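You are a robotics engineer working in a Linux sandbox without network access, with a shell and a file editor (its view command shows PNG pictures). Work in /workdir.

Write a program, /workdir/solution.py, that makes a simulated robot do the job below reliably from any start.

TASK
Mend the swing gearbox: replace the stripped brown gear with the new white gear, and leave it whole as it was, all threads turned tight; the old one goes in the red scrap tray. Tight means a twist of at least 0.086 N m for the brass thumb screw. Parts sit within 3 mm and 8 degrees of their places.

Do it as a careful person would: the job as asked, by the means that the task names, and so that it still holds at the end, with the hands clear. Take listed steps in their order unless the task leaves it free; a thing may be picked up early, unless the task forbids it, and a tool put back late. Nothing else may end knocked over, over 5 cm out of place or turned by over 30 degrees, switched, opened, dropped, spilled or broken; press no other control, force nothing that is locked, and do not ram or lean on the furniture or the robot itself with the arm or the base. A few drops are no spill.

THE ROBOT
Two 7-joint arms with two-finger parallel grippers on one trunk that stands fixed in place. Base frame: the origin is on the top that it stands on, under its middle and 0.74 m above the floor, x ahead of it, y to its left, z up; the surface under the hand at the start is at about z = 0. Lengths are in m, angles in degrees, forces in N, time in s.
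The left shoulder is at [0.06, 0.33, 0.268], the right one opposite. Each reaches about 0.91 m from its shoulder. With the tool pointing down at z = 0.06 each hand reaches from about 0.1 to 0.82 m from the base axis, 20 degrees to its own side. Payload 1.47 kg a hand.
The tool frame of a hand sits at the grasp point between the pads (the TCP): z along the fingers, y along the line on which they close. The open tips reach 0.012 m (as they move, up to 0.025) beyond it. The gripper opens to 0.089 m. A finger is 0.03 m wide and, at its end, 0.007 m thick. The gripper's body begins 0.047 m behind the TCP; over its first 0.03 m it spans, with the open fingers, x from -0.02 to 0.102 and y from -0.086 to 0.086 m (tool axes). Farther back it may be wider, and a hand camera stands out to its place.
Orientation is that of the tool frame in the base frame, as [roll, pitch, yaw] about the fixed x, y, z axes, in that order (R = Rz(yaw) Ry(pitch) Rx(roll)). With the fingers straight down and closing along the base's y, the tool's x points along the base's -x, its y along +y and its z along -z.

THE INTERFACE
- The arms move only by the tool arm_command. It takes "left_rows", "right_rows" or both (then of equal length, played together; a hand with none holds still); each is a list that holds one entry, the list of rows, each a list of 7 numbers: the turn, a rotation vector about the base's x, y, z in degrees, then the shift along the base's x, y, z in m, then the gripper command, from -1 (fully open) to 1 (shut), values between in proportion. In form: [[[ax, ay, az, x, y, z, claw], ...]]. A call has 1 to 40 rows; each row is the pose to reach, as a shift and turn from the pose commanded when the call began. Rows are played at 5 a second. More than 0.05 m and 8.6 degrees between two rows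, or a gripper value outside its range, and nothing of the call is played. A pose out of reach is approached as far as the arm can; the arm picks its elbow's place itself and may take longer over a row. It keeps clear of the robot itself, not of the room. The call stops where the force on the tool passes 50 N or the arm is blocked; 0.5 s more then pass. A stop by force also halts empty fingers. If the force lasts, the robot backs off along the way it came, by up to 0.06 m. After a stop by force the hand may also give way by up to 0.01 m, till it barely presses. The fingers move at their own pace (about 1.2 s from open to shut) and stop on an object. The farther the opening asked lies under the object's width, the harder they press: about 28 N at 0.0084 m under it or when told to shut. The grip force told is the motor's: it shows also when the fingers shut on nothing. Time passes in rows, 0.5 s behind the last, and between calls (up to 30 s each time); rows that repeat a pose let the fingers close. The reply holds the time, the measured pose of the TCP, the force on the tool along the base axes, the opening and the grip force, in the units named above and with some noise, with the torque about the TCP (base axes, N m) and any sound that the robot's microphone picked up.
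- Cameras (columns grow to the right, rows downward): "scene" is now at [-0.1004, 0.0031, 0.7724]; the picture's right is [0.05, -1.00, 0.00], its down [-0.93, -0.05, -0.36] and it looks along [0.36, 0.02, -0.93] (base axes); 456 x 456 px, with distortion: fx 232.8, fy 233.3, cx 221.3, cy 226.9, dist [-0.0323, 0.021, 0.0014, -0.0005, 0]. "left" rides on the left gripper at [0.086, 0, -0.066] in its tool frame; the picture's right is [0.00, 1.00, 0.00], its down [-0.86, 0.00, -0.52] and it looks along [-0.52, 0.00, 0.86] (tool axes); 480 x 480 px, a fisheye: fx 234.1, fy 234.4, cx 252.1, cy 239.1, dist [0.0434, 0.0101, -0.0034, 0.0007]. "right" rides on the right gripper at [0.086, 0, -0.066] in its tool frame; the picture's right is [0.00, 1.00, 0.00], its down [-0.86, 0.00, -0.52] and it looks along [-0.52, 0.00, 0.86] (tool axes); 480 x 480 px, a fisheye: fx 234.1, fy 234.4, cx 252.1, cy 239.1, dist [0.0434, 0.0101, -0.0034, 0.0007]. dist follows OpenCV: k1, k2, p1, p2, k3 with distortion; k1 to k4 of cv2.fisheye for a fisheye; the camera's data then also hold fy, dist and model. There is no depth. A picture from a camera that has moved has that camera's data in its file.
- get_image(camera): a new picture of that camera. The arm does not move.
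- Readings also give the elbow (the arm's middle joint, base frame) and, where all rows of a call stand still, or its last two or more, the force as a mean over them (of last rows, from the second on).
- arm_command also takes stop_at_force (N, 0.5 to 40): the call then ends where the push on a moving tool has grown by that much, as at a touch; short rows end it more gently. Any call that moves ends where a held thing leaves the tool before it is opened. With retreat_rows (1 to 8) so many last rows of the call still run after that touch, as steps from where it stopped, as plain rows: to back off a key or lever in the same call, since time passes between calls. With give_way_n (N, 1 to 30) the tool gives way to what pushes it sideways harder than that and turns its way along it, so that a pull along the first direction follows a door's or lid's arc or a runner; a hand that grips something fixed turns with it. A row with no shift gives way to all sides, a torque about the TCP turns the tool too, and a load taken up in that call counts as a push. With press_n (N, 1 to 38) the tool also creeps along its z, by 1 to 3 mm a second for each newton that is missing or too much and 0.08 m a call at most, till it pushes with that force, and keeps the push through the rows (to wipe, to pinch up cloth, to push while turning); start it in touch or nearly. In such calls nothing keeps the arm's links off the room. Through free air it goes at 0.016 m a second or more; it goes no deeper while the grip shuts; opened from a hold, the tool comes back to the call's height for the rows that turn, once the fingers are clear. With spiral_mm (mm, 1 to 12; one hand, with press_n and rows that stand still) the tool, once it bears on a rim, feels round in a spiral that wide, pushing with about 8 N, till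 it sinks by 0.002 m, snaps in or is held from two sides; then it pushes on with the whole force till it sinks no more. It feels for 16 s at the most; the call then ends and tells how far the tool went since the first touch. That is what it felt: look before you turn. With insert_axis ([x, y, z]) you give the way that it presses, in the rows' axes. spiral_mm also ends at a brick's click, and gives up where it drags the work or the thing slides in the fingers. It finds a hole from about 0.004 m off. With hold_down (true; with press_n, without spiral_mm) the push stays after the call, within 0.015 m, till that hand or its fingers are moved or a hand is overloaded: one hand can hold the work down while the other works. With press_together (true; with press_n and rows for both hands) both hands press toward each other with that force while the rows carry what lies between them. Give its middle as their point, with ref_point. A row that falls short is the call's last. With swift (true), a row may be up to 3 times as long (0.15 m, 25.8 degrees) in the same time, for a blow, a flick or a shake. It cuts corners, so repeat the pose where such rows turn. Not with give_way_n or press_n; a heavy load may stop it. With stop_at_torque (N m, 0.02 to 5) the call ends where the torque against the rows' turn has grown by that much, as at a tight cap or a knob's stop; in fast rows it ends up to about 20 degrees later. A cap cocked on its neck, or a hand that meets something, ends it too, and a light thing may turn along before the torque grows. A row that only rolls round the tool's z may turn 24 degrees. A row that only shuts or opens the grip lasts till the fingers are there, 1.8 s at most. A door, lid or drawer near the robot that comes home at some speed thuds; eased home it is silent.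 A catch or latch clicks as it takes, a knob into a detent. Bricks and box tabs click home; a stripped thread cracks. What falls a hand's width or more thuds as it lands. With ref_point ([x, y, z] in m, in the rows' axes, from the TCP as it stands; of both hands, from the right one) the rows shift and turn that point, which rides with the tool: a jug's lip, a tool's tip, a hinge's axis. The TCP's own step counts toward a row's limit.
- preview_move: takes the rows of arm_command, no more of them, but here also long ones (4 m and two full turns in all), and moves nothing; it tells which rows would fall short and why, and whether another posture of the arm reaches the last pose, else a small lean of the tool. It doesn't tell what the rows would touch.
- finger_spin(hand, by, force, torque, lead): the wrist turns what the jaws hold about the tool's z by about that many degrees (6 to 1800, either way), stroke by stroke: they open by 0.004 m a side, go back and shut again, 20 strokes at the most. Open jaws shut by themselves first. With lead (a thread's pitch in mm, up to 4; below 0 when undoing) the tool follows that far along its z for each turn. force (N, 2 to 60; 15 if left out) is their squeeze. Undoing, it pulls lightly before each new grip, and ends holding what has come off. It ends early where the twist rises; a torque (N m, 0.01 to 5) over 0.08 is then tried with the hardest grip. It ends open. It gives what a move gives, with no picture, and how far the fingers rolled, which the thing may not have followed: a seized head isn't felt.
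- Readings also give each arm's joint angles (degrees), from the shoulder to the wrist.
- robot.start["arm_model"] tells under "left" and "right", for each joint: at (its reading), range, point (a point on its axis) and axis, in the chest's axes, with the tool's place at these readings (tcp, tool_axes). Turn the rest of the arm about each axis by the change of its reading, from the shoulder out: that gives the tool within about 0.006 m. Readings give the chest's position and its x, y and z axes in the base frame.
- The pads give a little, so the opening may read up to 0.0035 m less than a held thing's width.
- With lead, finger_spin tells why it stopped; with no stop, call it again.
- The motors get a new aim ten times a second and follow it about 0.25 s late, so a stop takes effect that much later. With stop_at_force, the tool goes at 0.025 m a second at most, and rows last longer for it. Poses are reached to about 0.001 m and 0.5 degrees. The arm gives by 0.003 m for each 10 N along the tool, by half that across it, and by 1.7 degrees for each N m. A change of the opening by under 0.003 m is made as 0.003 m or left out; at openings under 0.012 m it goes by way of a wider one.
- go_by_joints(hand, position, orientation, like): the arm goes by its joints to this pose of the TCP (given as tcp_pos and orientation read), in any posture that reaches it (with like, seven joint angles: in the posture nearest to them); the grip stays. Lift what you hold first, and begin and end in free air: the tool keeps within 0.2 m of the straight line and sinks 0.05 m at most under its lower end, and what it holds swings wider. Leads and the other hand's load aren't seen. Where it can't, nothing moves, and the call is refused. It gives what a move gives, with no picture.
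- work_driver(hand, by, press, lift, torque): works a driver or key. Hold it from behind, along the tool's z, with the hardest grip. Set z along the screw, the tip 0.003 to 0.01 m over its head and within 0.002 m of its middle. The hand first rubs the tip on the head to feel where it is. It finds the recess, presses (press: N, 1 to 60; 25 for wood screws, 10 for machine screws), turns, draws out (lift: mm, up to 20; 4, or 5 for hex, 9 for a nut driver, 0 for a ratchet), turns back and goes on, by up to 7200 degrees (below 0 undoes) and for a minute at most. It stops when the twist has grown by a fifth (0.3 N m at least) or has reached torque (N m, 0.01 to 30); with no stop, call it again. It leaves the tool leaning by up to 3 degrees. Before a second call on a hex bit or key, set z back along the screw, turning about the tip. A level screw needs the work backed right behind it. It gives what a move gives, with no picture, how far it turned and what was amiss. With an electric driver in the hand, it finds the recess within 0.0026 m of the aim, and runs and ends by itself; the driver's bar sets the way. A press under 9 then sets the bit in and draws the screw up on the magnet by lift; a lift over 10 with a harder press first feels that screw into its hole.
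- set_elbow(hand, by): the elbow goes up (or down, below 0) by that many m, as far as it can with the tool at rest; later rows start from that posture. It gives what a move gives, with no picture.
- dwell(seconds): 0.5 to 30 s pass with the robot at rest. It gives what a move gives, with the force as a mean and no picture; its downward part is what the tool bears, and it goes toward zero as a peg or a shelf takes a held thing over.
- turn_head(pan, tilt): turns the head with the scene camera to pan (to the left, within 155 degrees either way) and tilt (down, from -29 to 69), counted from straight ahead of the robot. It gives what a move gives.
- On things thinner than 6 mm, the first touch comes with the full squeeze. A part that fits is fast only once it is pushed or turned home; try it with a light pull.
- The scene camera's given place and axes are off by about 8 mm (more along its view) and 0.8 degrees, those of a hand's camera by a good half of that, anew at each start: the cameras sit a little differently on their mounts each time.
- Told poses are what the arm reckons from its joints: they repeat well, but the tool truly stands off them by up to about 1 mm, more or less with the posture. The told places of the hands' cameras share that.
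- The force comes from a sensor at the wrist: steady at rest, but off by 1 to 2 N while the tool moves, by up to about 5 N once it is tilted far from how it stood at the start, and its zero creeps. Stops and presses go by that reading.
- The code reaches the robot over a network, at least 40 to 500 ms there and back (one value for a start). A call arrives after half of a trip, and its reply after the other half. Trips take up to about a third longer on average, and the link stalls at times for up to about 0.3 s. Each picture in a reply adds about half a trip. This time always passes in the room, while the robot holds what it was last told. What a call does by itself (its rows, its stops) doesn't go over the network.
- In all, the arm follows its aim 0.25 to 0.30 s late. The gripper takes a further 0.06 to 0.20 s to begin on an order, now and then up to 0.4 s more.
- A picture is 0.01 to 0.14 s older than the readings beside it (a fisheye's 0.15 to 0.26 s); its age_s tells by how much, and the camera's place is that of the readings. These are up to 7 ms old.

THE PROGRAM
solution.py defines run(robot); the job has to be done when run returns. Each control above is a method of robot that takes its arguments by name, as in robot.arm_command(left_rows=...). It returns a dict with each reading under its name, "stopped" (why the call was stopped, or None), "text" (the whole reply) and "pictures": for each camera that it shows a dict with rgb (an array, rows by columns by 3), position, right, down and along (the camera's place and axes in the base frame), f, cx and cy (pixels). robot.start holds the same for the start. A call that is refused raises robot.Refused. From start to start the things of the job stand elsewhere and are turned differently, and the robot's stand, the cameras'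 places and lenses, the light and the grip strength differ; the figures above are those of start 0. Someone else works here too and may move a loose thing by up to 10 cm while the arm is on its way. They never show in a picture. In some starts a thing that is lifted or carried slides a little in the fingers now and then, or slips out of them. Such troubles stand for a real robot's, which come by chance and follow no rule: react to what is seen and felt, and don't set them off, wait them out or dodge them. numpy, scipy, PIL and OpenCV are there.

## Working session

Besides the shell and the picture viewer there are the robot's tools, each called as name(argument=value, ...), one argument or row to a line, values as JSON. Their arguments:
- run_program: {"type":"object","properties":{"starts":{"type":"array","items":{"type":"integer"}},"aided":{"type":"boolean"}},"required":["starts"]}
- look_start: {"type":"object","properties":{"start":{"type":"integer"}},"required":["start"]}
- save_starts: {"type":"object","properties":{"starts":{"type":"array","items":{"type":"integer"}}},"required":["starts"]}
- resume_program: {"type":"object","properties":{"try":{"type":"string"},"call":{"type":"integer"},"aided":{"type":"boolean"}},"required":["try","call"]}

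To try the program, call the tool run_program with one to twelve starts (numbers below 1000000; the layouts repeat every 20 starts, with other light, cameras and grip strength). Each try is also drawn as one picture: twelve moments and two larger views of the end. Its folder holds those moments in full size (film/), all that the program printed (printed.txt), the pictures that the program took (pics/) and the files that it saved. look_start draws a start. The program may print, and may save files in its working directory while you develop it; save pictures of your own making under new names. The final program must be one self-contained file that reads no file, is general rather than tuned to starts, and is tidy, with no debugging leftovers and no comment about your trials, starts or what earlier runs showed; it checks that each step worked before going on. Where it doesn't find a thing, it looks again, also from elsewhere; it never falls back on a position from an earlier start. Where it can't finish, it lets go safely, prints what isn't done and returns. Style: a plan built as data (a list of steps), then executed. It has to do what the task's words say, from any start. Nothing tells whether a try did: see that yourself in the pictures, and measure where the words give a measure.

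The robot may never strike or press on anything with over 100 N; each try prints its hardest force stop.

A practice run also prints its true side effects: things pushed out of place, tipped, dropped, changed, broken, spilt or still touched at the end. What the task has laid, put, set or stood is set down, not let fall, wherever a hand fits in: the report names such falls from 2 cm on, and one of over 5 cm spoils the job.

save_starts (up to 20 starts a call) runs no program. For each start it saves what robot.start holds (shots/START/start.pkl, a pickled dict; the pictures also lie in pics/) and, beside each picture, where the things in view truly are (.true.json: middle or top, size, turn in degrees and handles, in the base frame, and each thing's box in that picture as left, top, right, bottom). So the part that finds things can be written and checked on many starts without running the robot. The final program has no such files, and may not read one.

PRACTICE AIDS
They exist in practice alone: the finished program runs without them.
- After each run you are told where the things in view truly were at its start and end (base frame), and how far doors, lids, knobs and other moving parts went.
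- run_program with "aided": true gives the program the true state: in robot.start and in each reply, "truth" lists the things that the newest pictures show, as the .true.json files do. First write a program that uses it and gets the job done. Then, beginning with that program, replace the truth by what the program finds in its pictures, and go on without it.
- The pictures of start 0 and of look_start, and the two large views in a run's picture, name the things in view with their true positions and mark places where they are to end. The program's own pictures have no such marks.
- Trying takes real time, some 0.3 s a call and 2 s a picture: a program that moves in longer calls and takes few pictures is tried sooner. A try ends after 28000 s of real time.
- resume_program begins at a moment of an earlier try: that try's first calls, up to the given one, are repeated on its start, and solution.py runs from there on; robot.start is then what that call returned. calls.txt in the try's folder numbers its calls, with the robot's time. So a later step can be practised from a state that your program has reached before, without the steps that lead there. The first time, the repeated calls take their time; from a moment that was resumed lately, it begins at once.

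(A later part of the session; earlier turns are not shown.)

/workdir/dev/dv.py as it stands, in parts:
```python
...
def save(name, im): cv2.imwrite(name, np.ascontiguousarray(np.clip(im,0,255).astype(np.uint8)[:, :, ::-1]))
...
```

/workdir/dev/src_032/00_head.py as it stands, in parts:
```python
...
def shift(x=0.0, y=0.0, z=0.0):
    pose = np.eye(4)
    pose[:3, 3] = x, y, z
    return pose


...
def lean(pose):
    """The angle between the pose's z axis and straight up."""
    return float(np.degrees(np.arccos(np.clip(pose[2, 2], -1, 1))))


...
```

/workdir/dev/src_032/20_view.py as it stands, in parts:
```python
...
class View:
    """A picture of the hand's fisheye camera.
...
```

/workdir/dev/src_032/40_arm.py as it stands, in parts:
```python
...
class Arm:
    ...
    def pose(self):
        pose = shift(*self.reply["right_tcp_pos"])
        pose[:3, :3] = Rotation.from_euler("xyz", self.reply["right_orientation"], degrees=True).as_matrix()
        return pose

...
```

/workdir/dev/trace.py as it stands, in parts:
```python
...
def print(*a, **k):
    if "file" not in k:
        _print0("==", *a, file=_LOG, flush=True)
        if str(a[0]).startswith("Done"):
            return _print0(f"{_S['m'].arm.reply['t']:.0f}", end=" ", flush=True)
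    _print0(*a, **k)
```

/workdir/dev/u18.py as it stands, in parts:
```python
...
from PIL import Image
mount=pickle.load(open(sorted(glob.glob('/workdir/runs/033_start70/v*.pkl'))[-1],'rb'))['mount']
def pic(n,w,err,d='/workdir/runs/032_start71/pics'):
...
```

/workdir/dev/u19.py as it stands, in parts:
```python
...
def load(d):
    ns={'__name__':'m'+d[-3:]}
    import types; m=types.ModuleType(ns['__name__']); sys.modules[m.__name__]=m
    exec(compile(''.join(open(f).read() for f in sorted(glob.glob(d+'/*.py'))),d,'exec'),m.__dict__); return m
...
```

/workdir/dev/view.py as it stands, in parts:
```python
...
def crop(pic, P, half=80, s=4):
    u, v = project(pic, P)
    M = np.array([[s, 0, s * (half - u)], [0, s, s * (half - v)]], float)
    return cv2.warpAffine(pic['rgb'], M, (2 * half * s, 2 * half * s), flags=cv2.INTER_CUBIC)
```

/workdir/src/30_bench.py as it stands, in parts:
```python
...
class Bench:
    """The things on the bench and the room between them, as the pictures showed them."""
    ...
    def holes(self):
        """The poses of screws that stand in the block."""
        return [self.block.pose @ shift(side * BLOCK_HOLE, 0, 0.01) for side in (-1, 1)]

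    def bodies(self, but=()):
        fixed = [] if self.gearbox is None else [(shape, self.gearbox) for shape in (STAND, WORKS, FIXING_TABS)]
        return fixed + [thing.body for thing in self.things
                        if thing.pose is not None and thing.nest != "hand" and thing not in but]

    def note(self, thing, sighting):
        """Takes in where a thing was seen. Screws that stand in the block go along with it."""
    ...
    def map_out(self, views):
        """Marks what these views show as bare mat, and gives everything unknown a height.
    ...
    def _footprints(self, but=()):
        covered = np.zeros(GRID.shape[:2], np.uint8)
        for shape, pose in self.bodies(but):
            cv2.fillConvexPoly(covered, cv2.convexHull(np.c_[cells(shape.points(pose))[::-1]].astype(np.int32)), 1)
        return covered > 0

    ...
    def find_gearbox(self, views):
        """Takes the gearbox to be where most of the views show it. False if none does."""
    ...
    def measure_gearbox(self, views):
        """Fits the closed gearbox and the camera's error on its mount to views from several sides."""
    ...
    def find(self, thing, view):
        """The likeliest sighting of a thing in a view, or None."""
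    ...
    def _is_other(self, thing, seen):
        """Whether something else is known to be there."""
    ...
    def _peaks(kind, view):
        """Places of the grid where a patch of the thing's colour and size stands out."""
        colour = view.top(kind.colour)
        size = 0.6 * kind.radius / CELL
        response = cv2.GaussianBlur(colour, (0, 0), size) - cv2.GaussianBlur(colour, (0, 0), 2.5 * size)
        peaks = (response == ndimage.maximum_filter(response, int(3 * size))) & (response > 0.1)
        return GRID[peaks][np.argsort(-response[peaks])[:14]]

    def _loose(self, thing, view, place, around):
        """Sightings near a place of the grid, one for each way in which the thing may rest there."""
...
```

View /workdir/runs/034_start74/film.png

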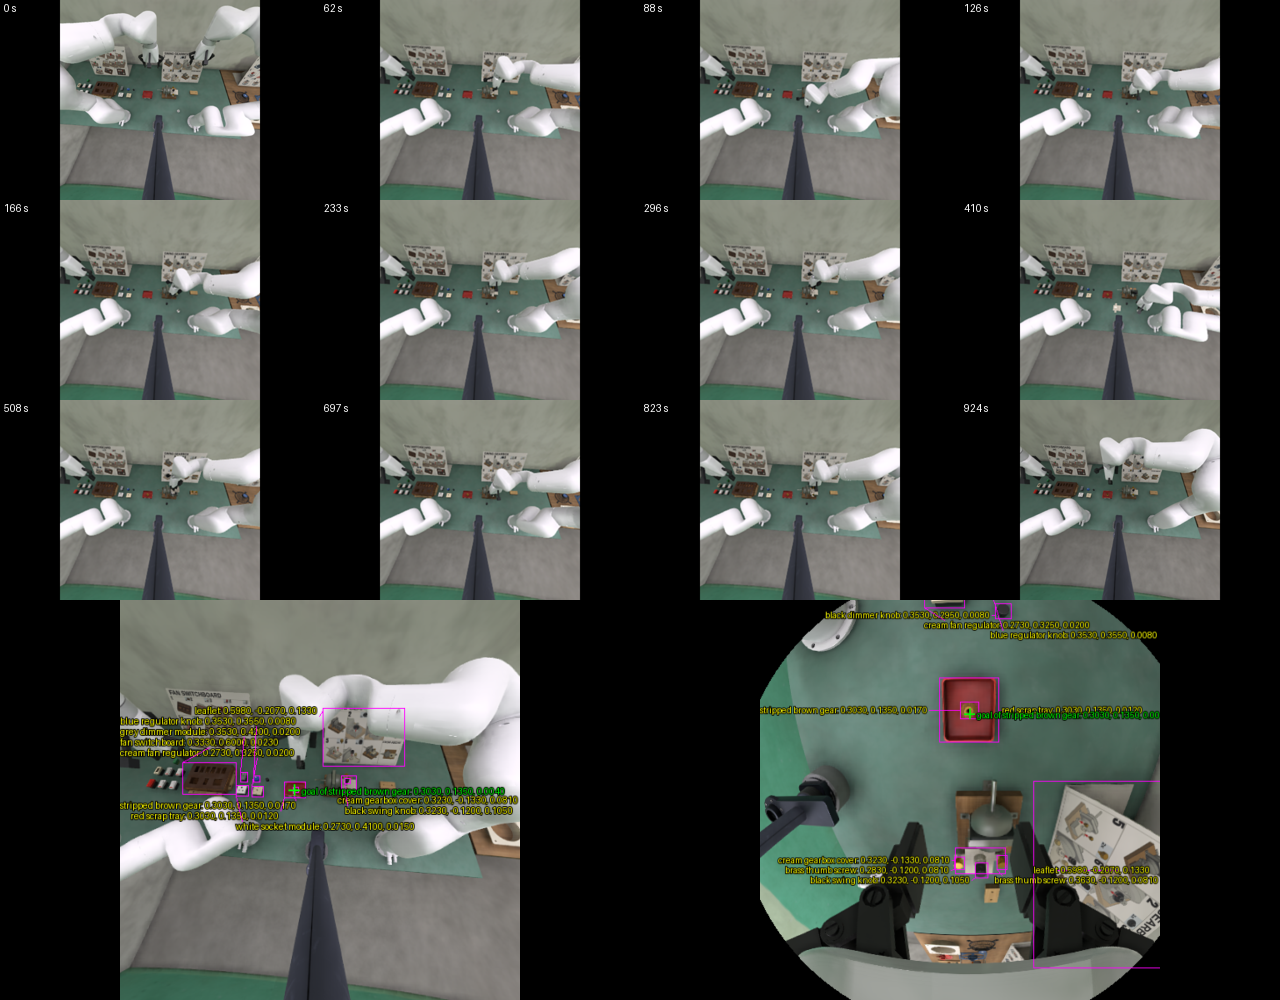

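```bash
cd /workdir && rm -rf dev/src_035 && cp -r src dev/src_035 && python3 - <<'E'
import json,glob
from PIL import Image, ImageDraw
for s in (89,92):
    fs=sorted(glob.glob(f'runs/035_start{s}/pics/*_right.json'))
    print(s,len(fs))
    for f in fs[22:48]:
        d=json.load(open(f)); print(' ',f[-14:-11], d['position'], [round(x,2) for x in d['along']])
    fs=fs[25:34]
    W=Image.new('RGB',(480*3,480*3))
    for i,f in enumerate(fs):
        im=Image.open(f[:-4]+'png').convert('RGB'); ImageDraw.Draw(im).text((5,5),f'{s} {f[-14:-11]}',fill='yellow'); W.paste(im,(480*(i%3),480*(i//3)))
    W.save(f'dev/m{s}.png')
E
```

```text
89 43
  186 [0.43, -0.0657, 0.1799] [-0.4, -0.33, -0.85]
  193 [0.368, -0.3186, 0.1957] [-0.01, -0.52, -0.85]
  197 [0.3691, -0.2475, 0.1415] [-0.01, -0.52, -0.85]
  209 [0.3705, -0.2474, 0.1691] [-0.01, -0.52, -0.85]
  213 [0.3246, -0.0343, 0.2188] [-0.0, -0.52, -0.85]
  223 [0.3236, -0.0344, 0.1688] [-0.0, -0.51, -0.86]
  233 [0.1603, 0.0983, 0.236] [-0.01, -0.52, -0.86]
  239 [0.1227, 0.0619, 0.2361] [0.52, 0.0, -0.86]
  245 [0.1963, 0.0617, 0.2361] [-0.52, 0.0, -0.85]
  249 [0.2002, 0.1162, 0.2861] [-0.01, -0.52, -0.86]
  254 [0.1999, -0.0235, 0.1966] [-0.0, -0.52, -0.86]
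  259 [0.1997, 0.2558, 0.1958] [-0.0, -0.52, -0.86]
  262 [0.3594, 0.1162, 0.1962] [-0.0, -0.52, -0.86]
  266 [0.3601, -0.0244, 0.2364] [-0.01, -0.52, -0.86]
  271 [0.3602, 0.2562, 0.1963] [-0.0, -0.52, -0.86]
  276 [0.2004, -0.1641, 0.1965] [-0.01, -0.52, -0.86]
  279 [0.3609, -0.1637, 0.1958] [-0.01, -0.52, -0.86]
  282 [0.1999, -0.3035, 0.1962] [-0.01, -0.52, -0.86]
  285 [0.3614, -0.3037, 0.1969] [-0.01, -0.52, -0.86]
  291 [0.2008, -0.4441, 0.1964] [-0.0, -0.52, -0.86]
  294 [0.3608, -0.4441, 0.1961] [-0.0, -0.52, -0.86]
92 63
  178 [0.4197, 0.0459, 0.1799] [-0.33, -0.4, -0.86]
  185 [0.3697, -0.2192, 0.1972] [-0.0, -0.51, -0.86]
  189 [0.3676, -0.1462, 0.1416] [0.01, -0.51, -0.86]
  197 [0.3689, -0.1467, 0.1687] [0.0, -0.52, -0.86]
  201 [0.3245, 0.0654, 0.2178] [0.0, -0.52, -0.86]
  210 [0.323, 0.0662, 0.1682] [0.01, -0.52, -0.86]
  220 [0.1014, 0.1546, 0.2357] [0.0, -0.52, -0.85]
  224 [0.1232, 0.1584, 0.1447] [-0.0, -0.52, -0.86]
  228 [0.2097, 0.0718, 0.1451] [-0.52, -0.0, -0.86]
  231 [0.0614, 0.1322, 0.1448] [0.37, -0.36, -0.86]
  235 [0.1519, 0.1428, 0.1621] [-0.23, -0.47, -0.85]
  250 [0.0828, 0.0749, 0.1961] [0.52, -0.0, -0.86]
  254 [0.116, 0.1593, 0.1609] [0.0, -0.52, -0.85]
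  257 [0.2042, 0.0724, 0.161] [-0.52, 0.0, -0.85]
  261 [0.0557, 0.1341, 0.1602] [0.37, -0.37, -0.86]
  265 [0.1474, 0.1432, 0.1632] [-0.21, -0.47, -0.86]
  280 [0.082, 0.0746, 0.1957] [0.52, 0.01, -0.86]
  284 [0.116, 0.1585, 0.1615] [0.0, -0.52, -0.85]
  287 [0.2028, 0.0722, 0.1616] [-0.52, 0.0, -0.86]
  290 [0.0558, 0.1334, 0.1622] [0.36, -0.36, -0.86]
  295 [0.1472, 0.1429, 0.1633] [-0.21, -0.48, -0.85]
  309 [0.0819, 0.0754, 0.1964] [0.51, -0.0, -0.86]
  314 [0.1156, 0.1583, 0.1613] [-0.0, -0.52, -0.86]
  317 [0.203, 0.0723, 0.1612] [-0.52, -0.0, -0.85]
  320 [0.0545, 0.1326, 0.1615] [0.36, -0.36, -0.86]
  324 [0.1472, 0.1435, 0.1635] [-0.2, -0.48, -0.86]
```

View /workdir/dev/m89.png

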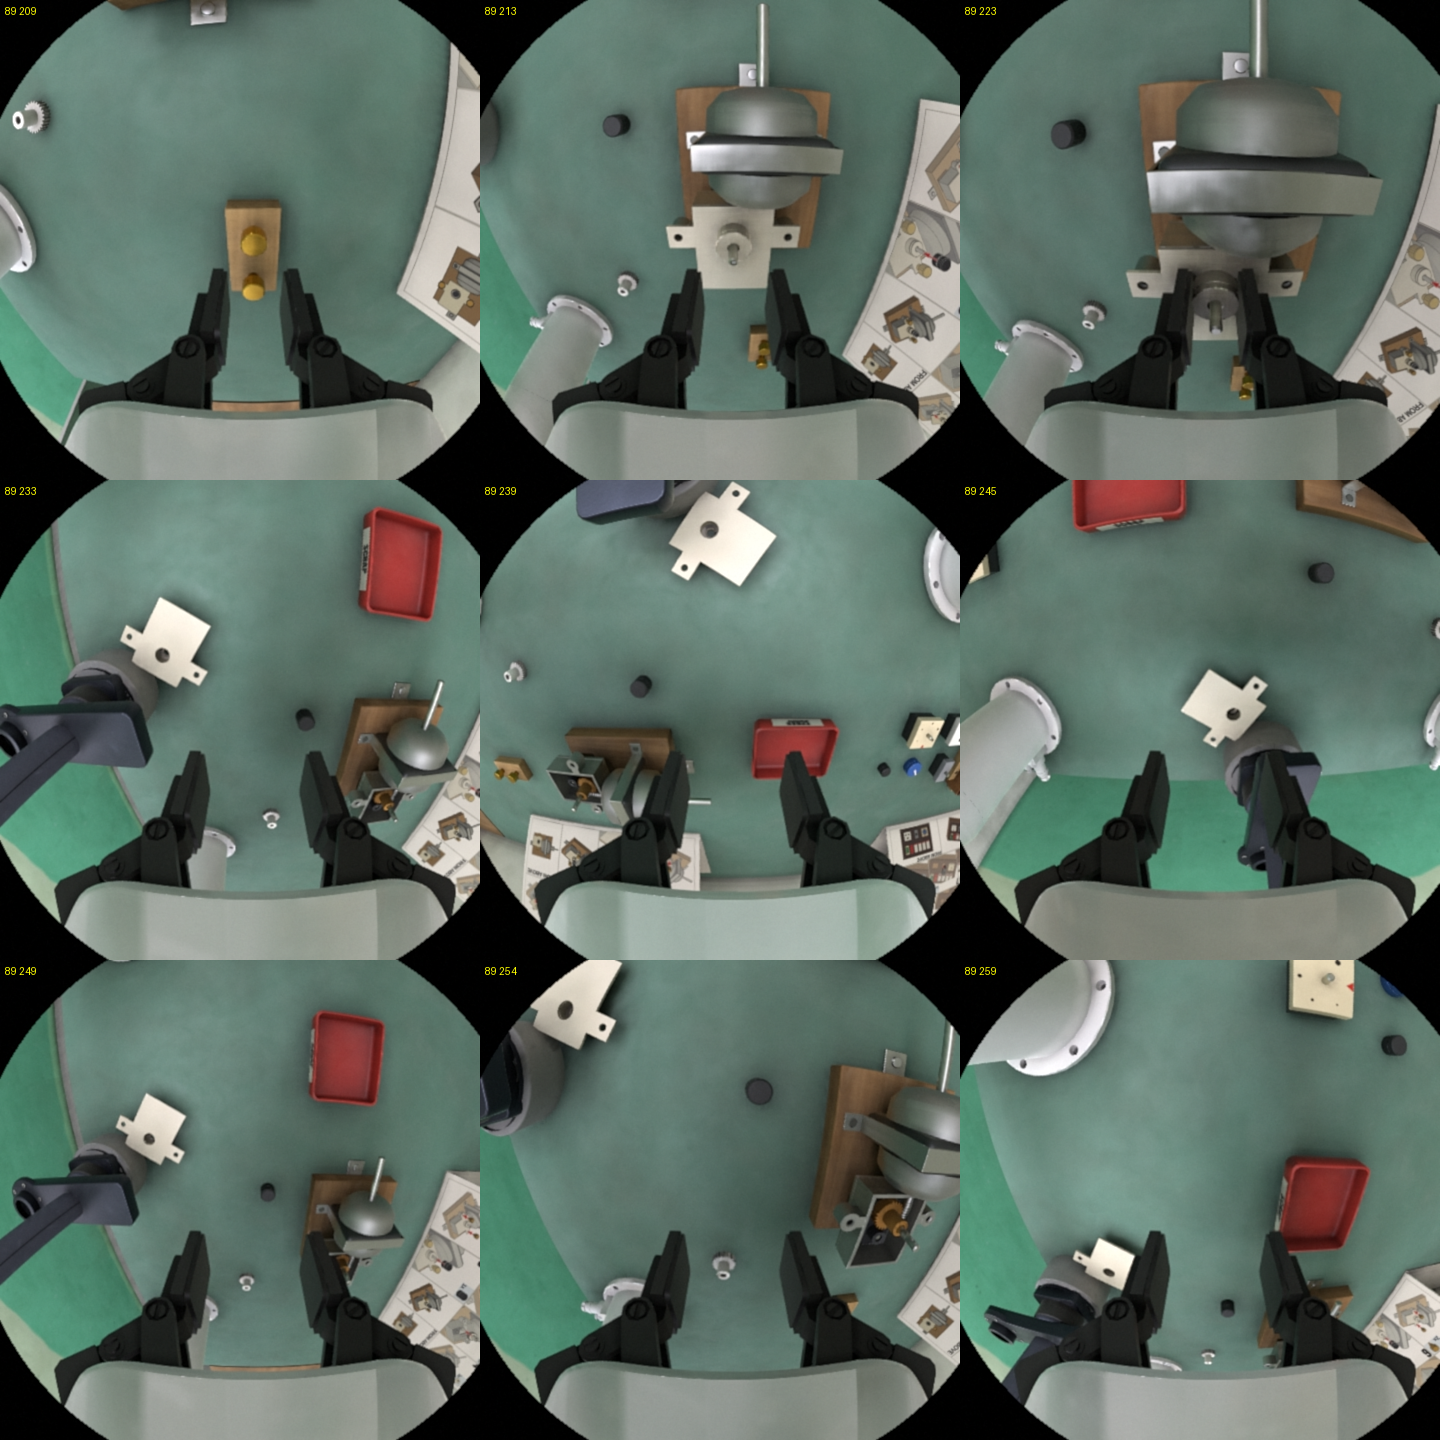

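View /workdir/dev/m92.png

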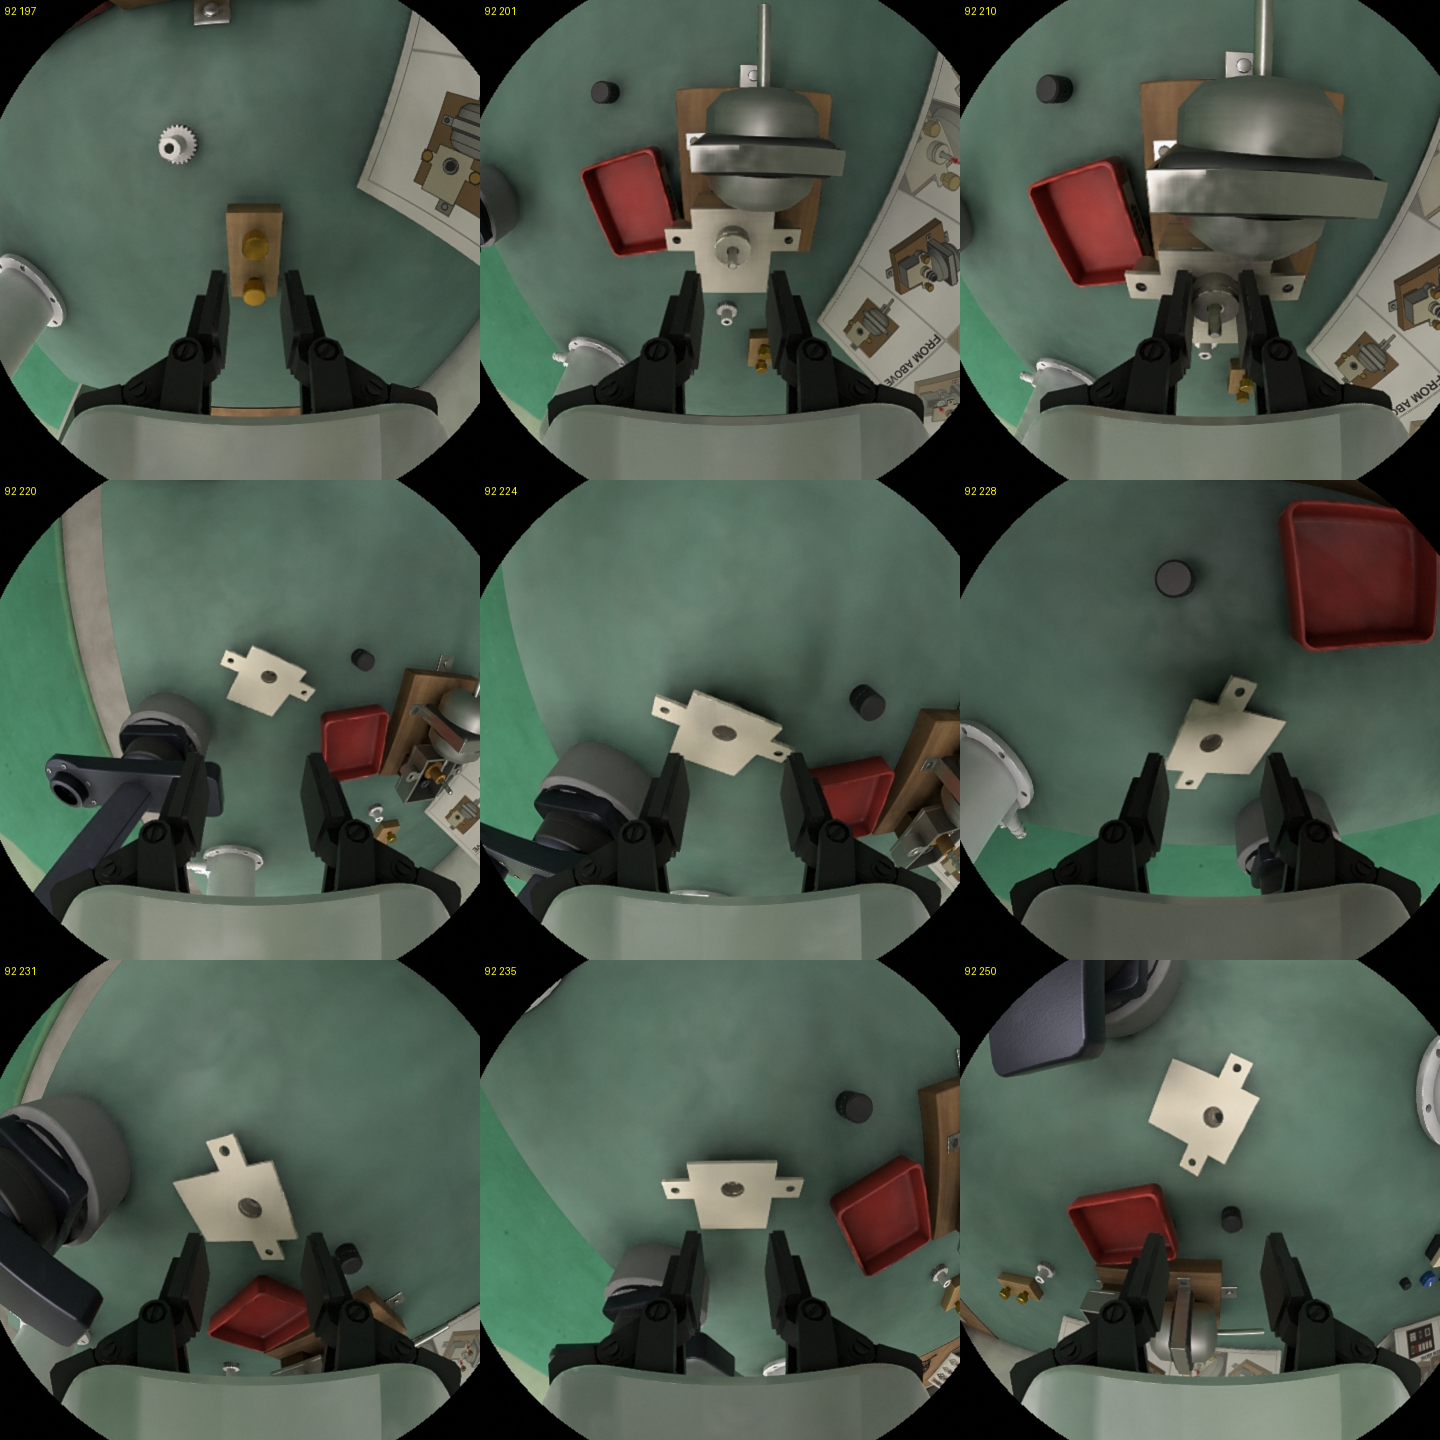

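```bash
cd /workdir/dev && python3 - <<'E'
import pickle,glob,numpy as np
f=sorted(glob.glob('/workdir/shots/*/start.pkl'))[0]
s=pickle.load(open(f,'rb')); m=s['arm_model']['right']
for k,v in m.items():
    if isinstance(v,list) and isinstance(v[0],dict):
        for j in v: print(j)
    else: print(k,v)
E
cat drops.py; cat rough.py; sed -n 186,204p /workdir/runs/035_start89/calls.txt; echo; sed -n 176,196p /workdir/runs/035_start92/calls.txt
```

```text
at [73.7, -44.4, -40.56, 123.8, -27.12, 92.52, -139.12]
range [[-175.0, 175.0], [-116.0, 118.0], [-175.0, 175.0], [-3.0, 181.0], [-175.0, 175.0], [-95.0, 178.0], [-175.0, 175.0]]
point [[0.06, -0.33, 0.0], [0.06, -0.33, 0.0], [0.0025, -0.5268, 0.2094], [0.0432, -0.509, 0.2373], [0.3225, -0.3133, 0.3214], [0.3225, -0.3133, 0.3214], [0.3799, -0.2635, 0.2244]]
axis [[0.0, 0.0, 1.0], [-0.9598, 0.2806, 0.0], [-0.1963, -0.6715, 0.7145], [-0.5989, 0.6591, 0.4549], [0.7544, 0.6549, 0.0443], [-0.6555, 0.7552, -0.0005], [0.0006, -0.0002, -1.0]]
slides [False, False, False, False, False, False, False]
tcp [0.38, -0.2636, 0.0746]
tool_axes [[-1.0, -0.0013, -0.0006], [-0.0013, 1.0, -0.0002], [0.0006, -0.0002, -1.0]]

# ======================================================================== development: lets things fall on purpose
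_D = {"rng": None, "left": None, "carry": None, "step": 0}
_DROP_SHARE = {"screw": 0.4, "knob": 0.25, "gear": 0.3, "cover": 0.1}
_go0 = Arm.go
def _go(self, stance, step=0.03, **options):
    m = _S["m"]
    if _D["rng"] is None:
        _D["rng"] = np.random.default_rng(int(abs(self.robot.start["pictures"]["right"]["f"]) * 1000) + int(_time.time()) % 100000)
    if m.grip is not None and not options and stance[2] > 0.06:
        if _D["carry"] is not m.grip:
            _D["carry"] = m.grip
            fresh = _D.get("last") != _D["step"]
            _D["left"] = _D["rng"].uniform(0.04, 0.26) if fresh and _D["rng"].random() < _DROP_SHARE.get(m.grip.part.name.split()[-1], 0) else np.inf
        length = np.linalg.norm((stance - self.aim)[:3])
        if length > _D["left"]:
            _go0(self, self.aim + (stance - self.aim) * _D["left"] / length, step)
            part = m.grip.part; at = self.pose @ m.grip.held
            self.set_fingers(m.grip.hold.width + 0.012); self.set_fingers(0)
            r = self.robot.get_image(camera="right"); _S["n"] += 1; _S["truth"] = r.get("truth", [])
            ts = [t for t in _S["truth"] if t.get("name") == _NAMES[part.name] and "centre" in t]
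            _log("== DROP", part.name, "from", _r(at[:3, 3], d=0), "rel", _r(at[:3, 3] - m.bench.gearbox[:3, 3], d=0), "->", [(_r(t["centre"], d=0), t["tilt"]) for t in ts])
            _D["left"], _D["last"] = np.inf, _D["step"]
            return True
        _D["left"] -= length
    return _go0(self, stance, step, **options)
Arm.go = _go
_carry0 = Mender.carry_out
def _carry(self, *a):
    _D["step"] += 1
    return _carry0(self, *a)
Mender.carry_out = _carry

# ======================================================================== development: takes each fallen part roughly first
_choose0 = Planner.choose_grip
_R = {}
def _choose(self, part, goal):
    key = (part.name, _D.get("last"))
    if part.nest == "fallen" and part.kind.round and lean(part.pose) > 45 and _D.get("last") is not None and _R.get(key) != "done":
        swing = _R.setdefault(key, float(_D["rng"].choice([30, 45, 60, 75, 90, -30, -45, -60, -75])))
        targets = self._targets(part, "clear")
        for grip in self.grips(part, "clear"):
            if abs(wrapped(2 * (grip.stance[3] - azimuth_of(part.pose) - swing))) < 1:
                grip.stance, opening = within_reach(grip.stance), grip.hold.opening
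                if self._has_room(grip.stance, opening, part, 0.003) and any(self._places(grip, "clear", targets)):
                    there = self.way(self.arm.aim, raised(grip.stance, HOVER), opening)
                    if there and self.arm.can_follow([*there, grip.stance]):
                        _log("  ROUGH", part.name, "swing", swing, "lean", round(lean(part.pose)), _r(grip.stance[:3]), _r(grip.stance[3:], 1), round(grip.hold.width, 4))
                        return grip, "clear"
    return _choose0(self, part, goal)
Planner.choose_grip = _choose
_close0 = Mender.close_on
def _close(self, grip, rough=False):
    if rough: _R[(grip.part.name, _D.get("last"))] = "done"
    return _close0(self, grip, rough)
Mender.close_on = _close
186 357.1 s arm_command
187 357.9 s arm_command
188 358.7 s arm_command
189 360.3 s arm_command
190 360.4 s get_image
191 360.8 s preview_move
192 362.9 s arm_command
193 365.8 s arm_command
194 367.4 s arm_command
195 368.8 s arm_command
196 368.9 s preview_move
197 369.7 s arm_command
198 370.9 s arm_command
199 371.7 s arm_command
200 371.8 s get_image
201 373.1 s preview_move
202 374.0 s arm_command
203 377.0 s arm_command
204 377.8 s arm_command

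176 349.1 s arm_command
177 349.2 s get_image
178 349.6 s preview_move
179 351.7 s arm_command
180 354.8 s arm_command
181 356.4 s arm_command
182 357.8 s arm_command
183 357.9 s preview_move
184 358.8 s arm_command
185 360.0 s arm_command
186 360.8 s arm_command
187 360.9 s get_image
188 362.3 s preview_move
189 363.1 s arm_command
190 364.6 s arm_command
191 364.7 s get_image
192 364.8 s preview_move
193 367.9 s arm_command
194 367.9 s get_image
195 368.1 s preview_move
196 372.4 s arm_command
```

```bash
cd /workdir/dev && cat > st.py <<'E'
"""rebuilds what the program knew from a try's pictures"""
from dv import *
import json
from PIL import Image
mount=pickle.load(open(sorted(glob.glob('/workdir/runs/033_start70/v*.pkl'))[-1],'rb'))['mount']
def loader(d):
    def pic(n,w,err):
        p=json.load(open(f'/workdir/runs/{d}/pics/{n}_right.json')); p['rgb']=np.array(Image.open(f'/workdir/runs/{d}/pics/{n}_right.png').convert('RGB')); return View(p,w,mount,err)
    return pic
def state(d):
    pic=loader(d); ns=[f[-14:-11] for f in sorted(glob.glob(f'/workdir/runs/{d}/pics/*_right.json'))][1:10]
    b=Bench(); views=[pic(n,0.0889,np.eye(4)) for n in ns]
    b.find_gearbox(views[:3]); b.find_gearbox(views[3:]); err,sup=b.measure_gearbox(views[3:])
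    views=[pic(n,0.0889,err) for n in ns]
    b.map_out(views[:3])
    for t in (b.block,b.tray,b.new_gear):
        b.note(t,max((s for s in (b.find(t,v) for v in views) if s),key=lambda s:s.merit))
    b.map_out(views)
    for s,h in zip(b.screws,b.holes()): s.pose,s.nest,s.firm=h,'block',False
    return b,err,lambda n,w=0.05:pic(n,w,err)
E
cat > u20.py <<'E'
from st import *
b,err,pic=state('035_start89')
b.knob.pose,b.knob.nest=shift(0.218,-0.04),'loose'
c=b.cover; c.pose,c.nest,c.doubted=shift(0.16,0.06,0.12),'loose',True
for n in ('233','239','245','249'):
    v=pic(n); around=b.bodies(but=[c])
    ls=[s for pl in b._peaks(c.kind,v) for s in b._loose(c,v,pl,around)]
    print(n,[(round(s.merit,2),np.round(s.pose[:3,3],3).tolist(),round(lean(s.pose)),bool(b._is_other(c,s))) for s in ls])
im=np.dstack([np.clip(b.clutter*3000,0,255),b._footprints()*255,np.zeros_like(b.clutter)])[::-1,::-1]
im=np.ascontiguousarray(cv2.resize(im.astype(np.uint8),None,fx=1.5,fy=1.5))
b2,err2,pic2=state('035_start92')
v=pic2('235',0.034); crop=cv2.resize(v.rgb[160:290,170:340],None,fx=540/130,fy=540/130,interpolation=cv2.INTER_CUBIC)
save('/workdir/dev/m89b.png',np.hstack([im,crop[:540]]))
E
python3 u20.py
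```

```text
233 [(0.91, [0.066, 0.038, 0.0], 0, False), (0.8, [0.067, 0.038, 0.0], 0, False)]
239 [(0.82, [0.381, 0.465, 0.0], 0, True), (0.83, [0.384, 0.465, 0.0], 0, True), (0.89, [0.566, -0.027, 0.0], 0, True), (0.84, [0.569, -0.028, 0.0], 0, True), (0.76, [0.091, 0.309, 0.0], 0, True), (0.82, [0.747, -0.659, 0.0], 0, True)]
245 [(0.92, [0.064, 0.04, 0.0], 0, False)]
249 [(0.95, [0.064, 0.038, 0.0], 0, False), (0.93, [0.064, 0.038, 0.0], 0, False), (0.75, [0.539, -0.032, 0.0], 0, True), (0.75, [0.547, -0.054, 0.0], 0, True), (0.67, [0.099, -0.352, 0.0], 0, True)]
```

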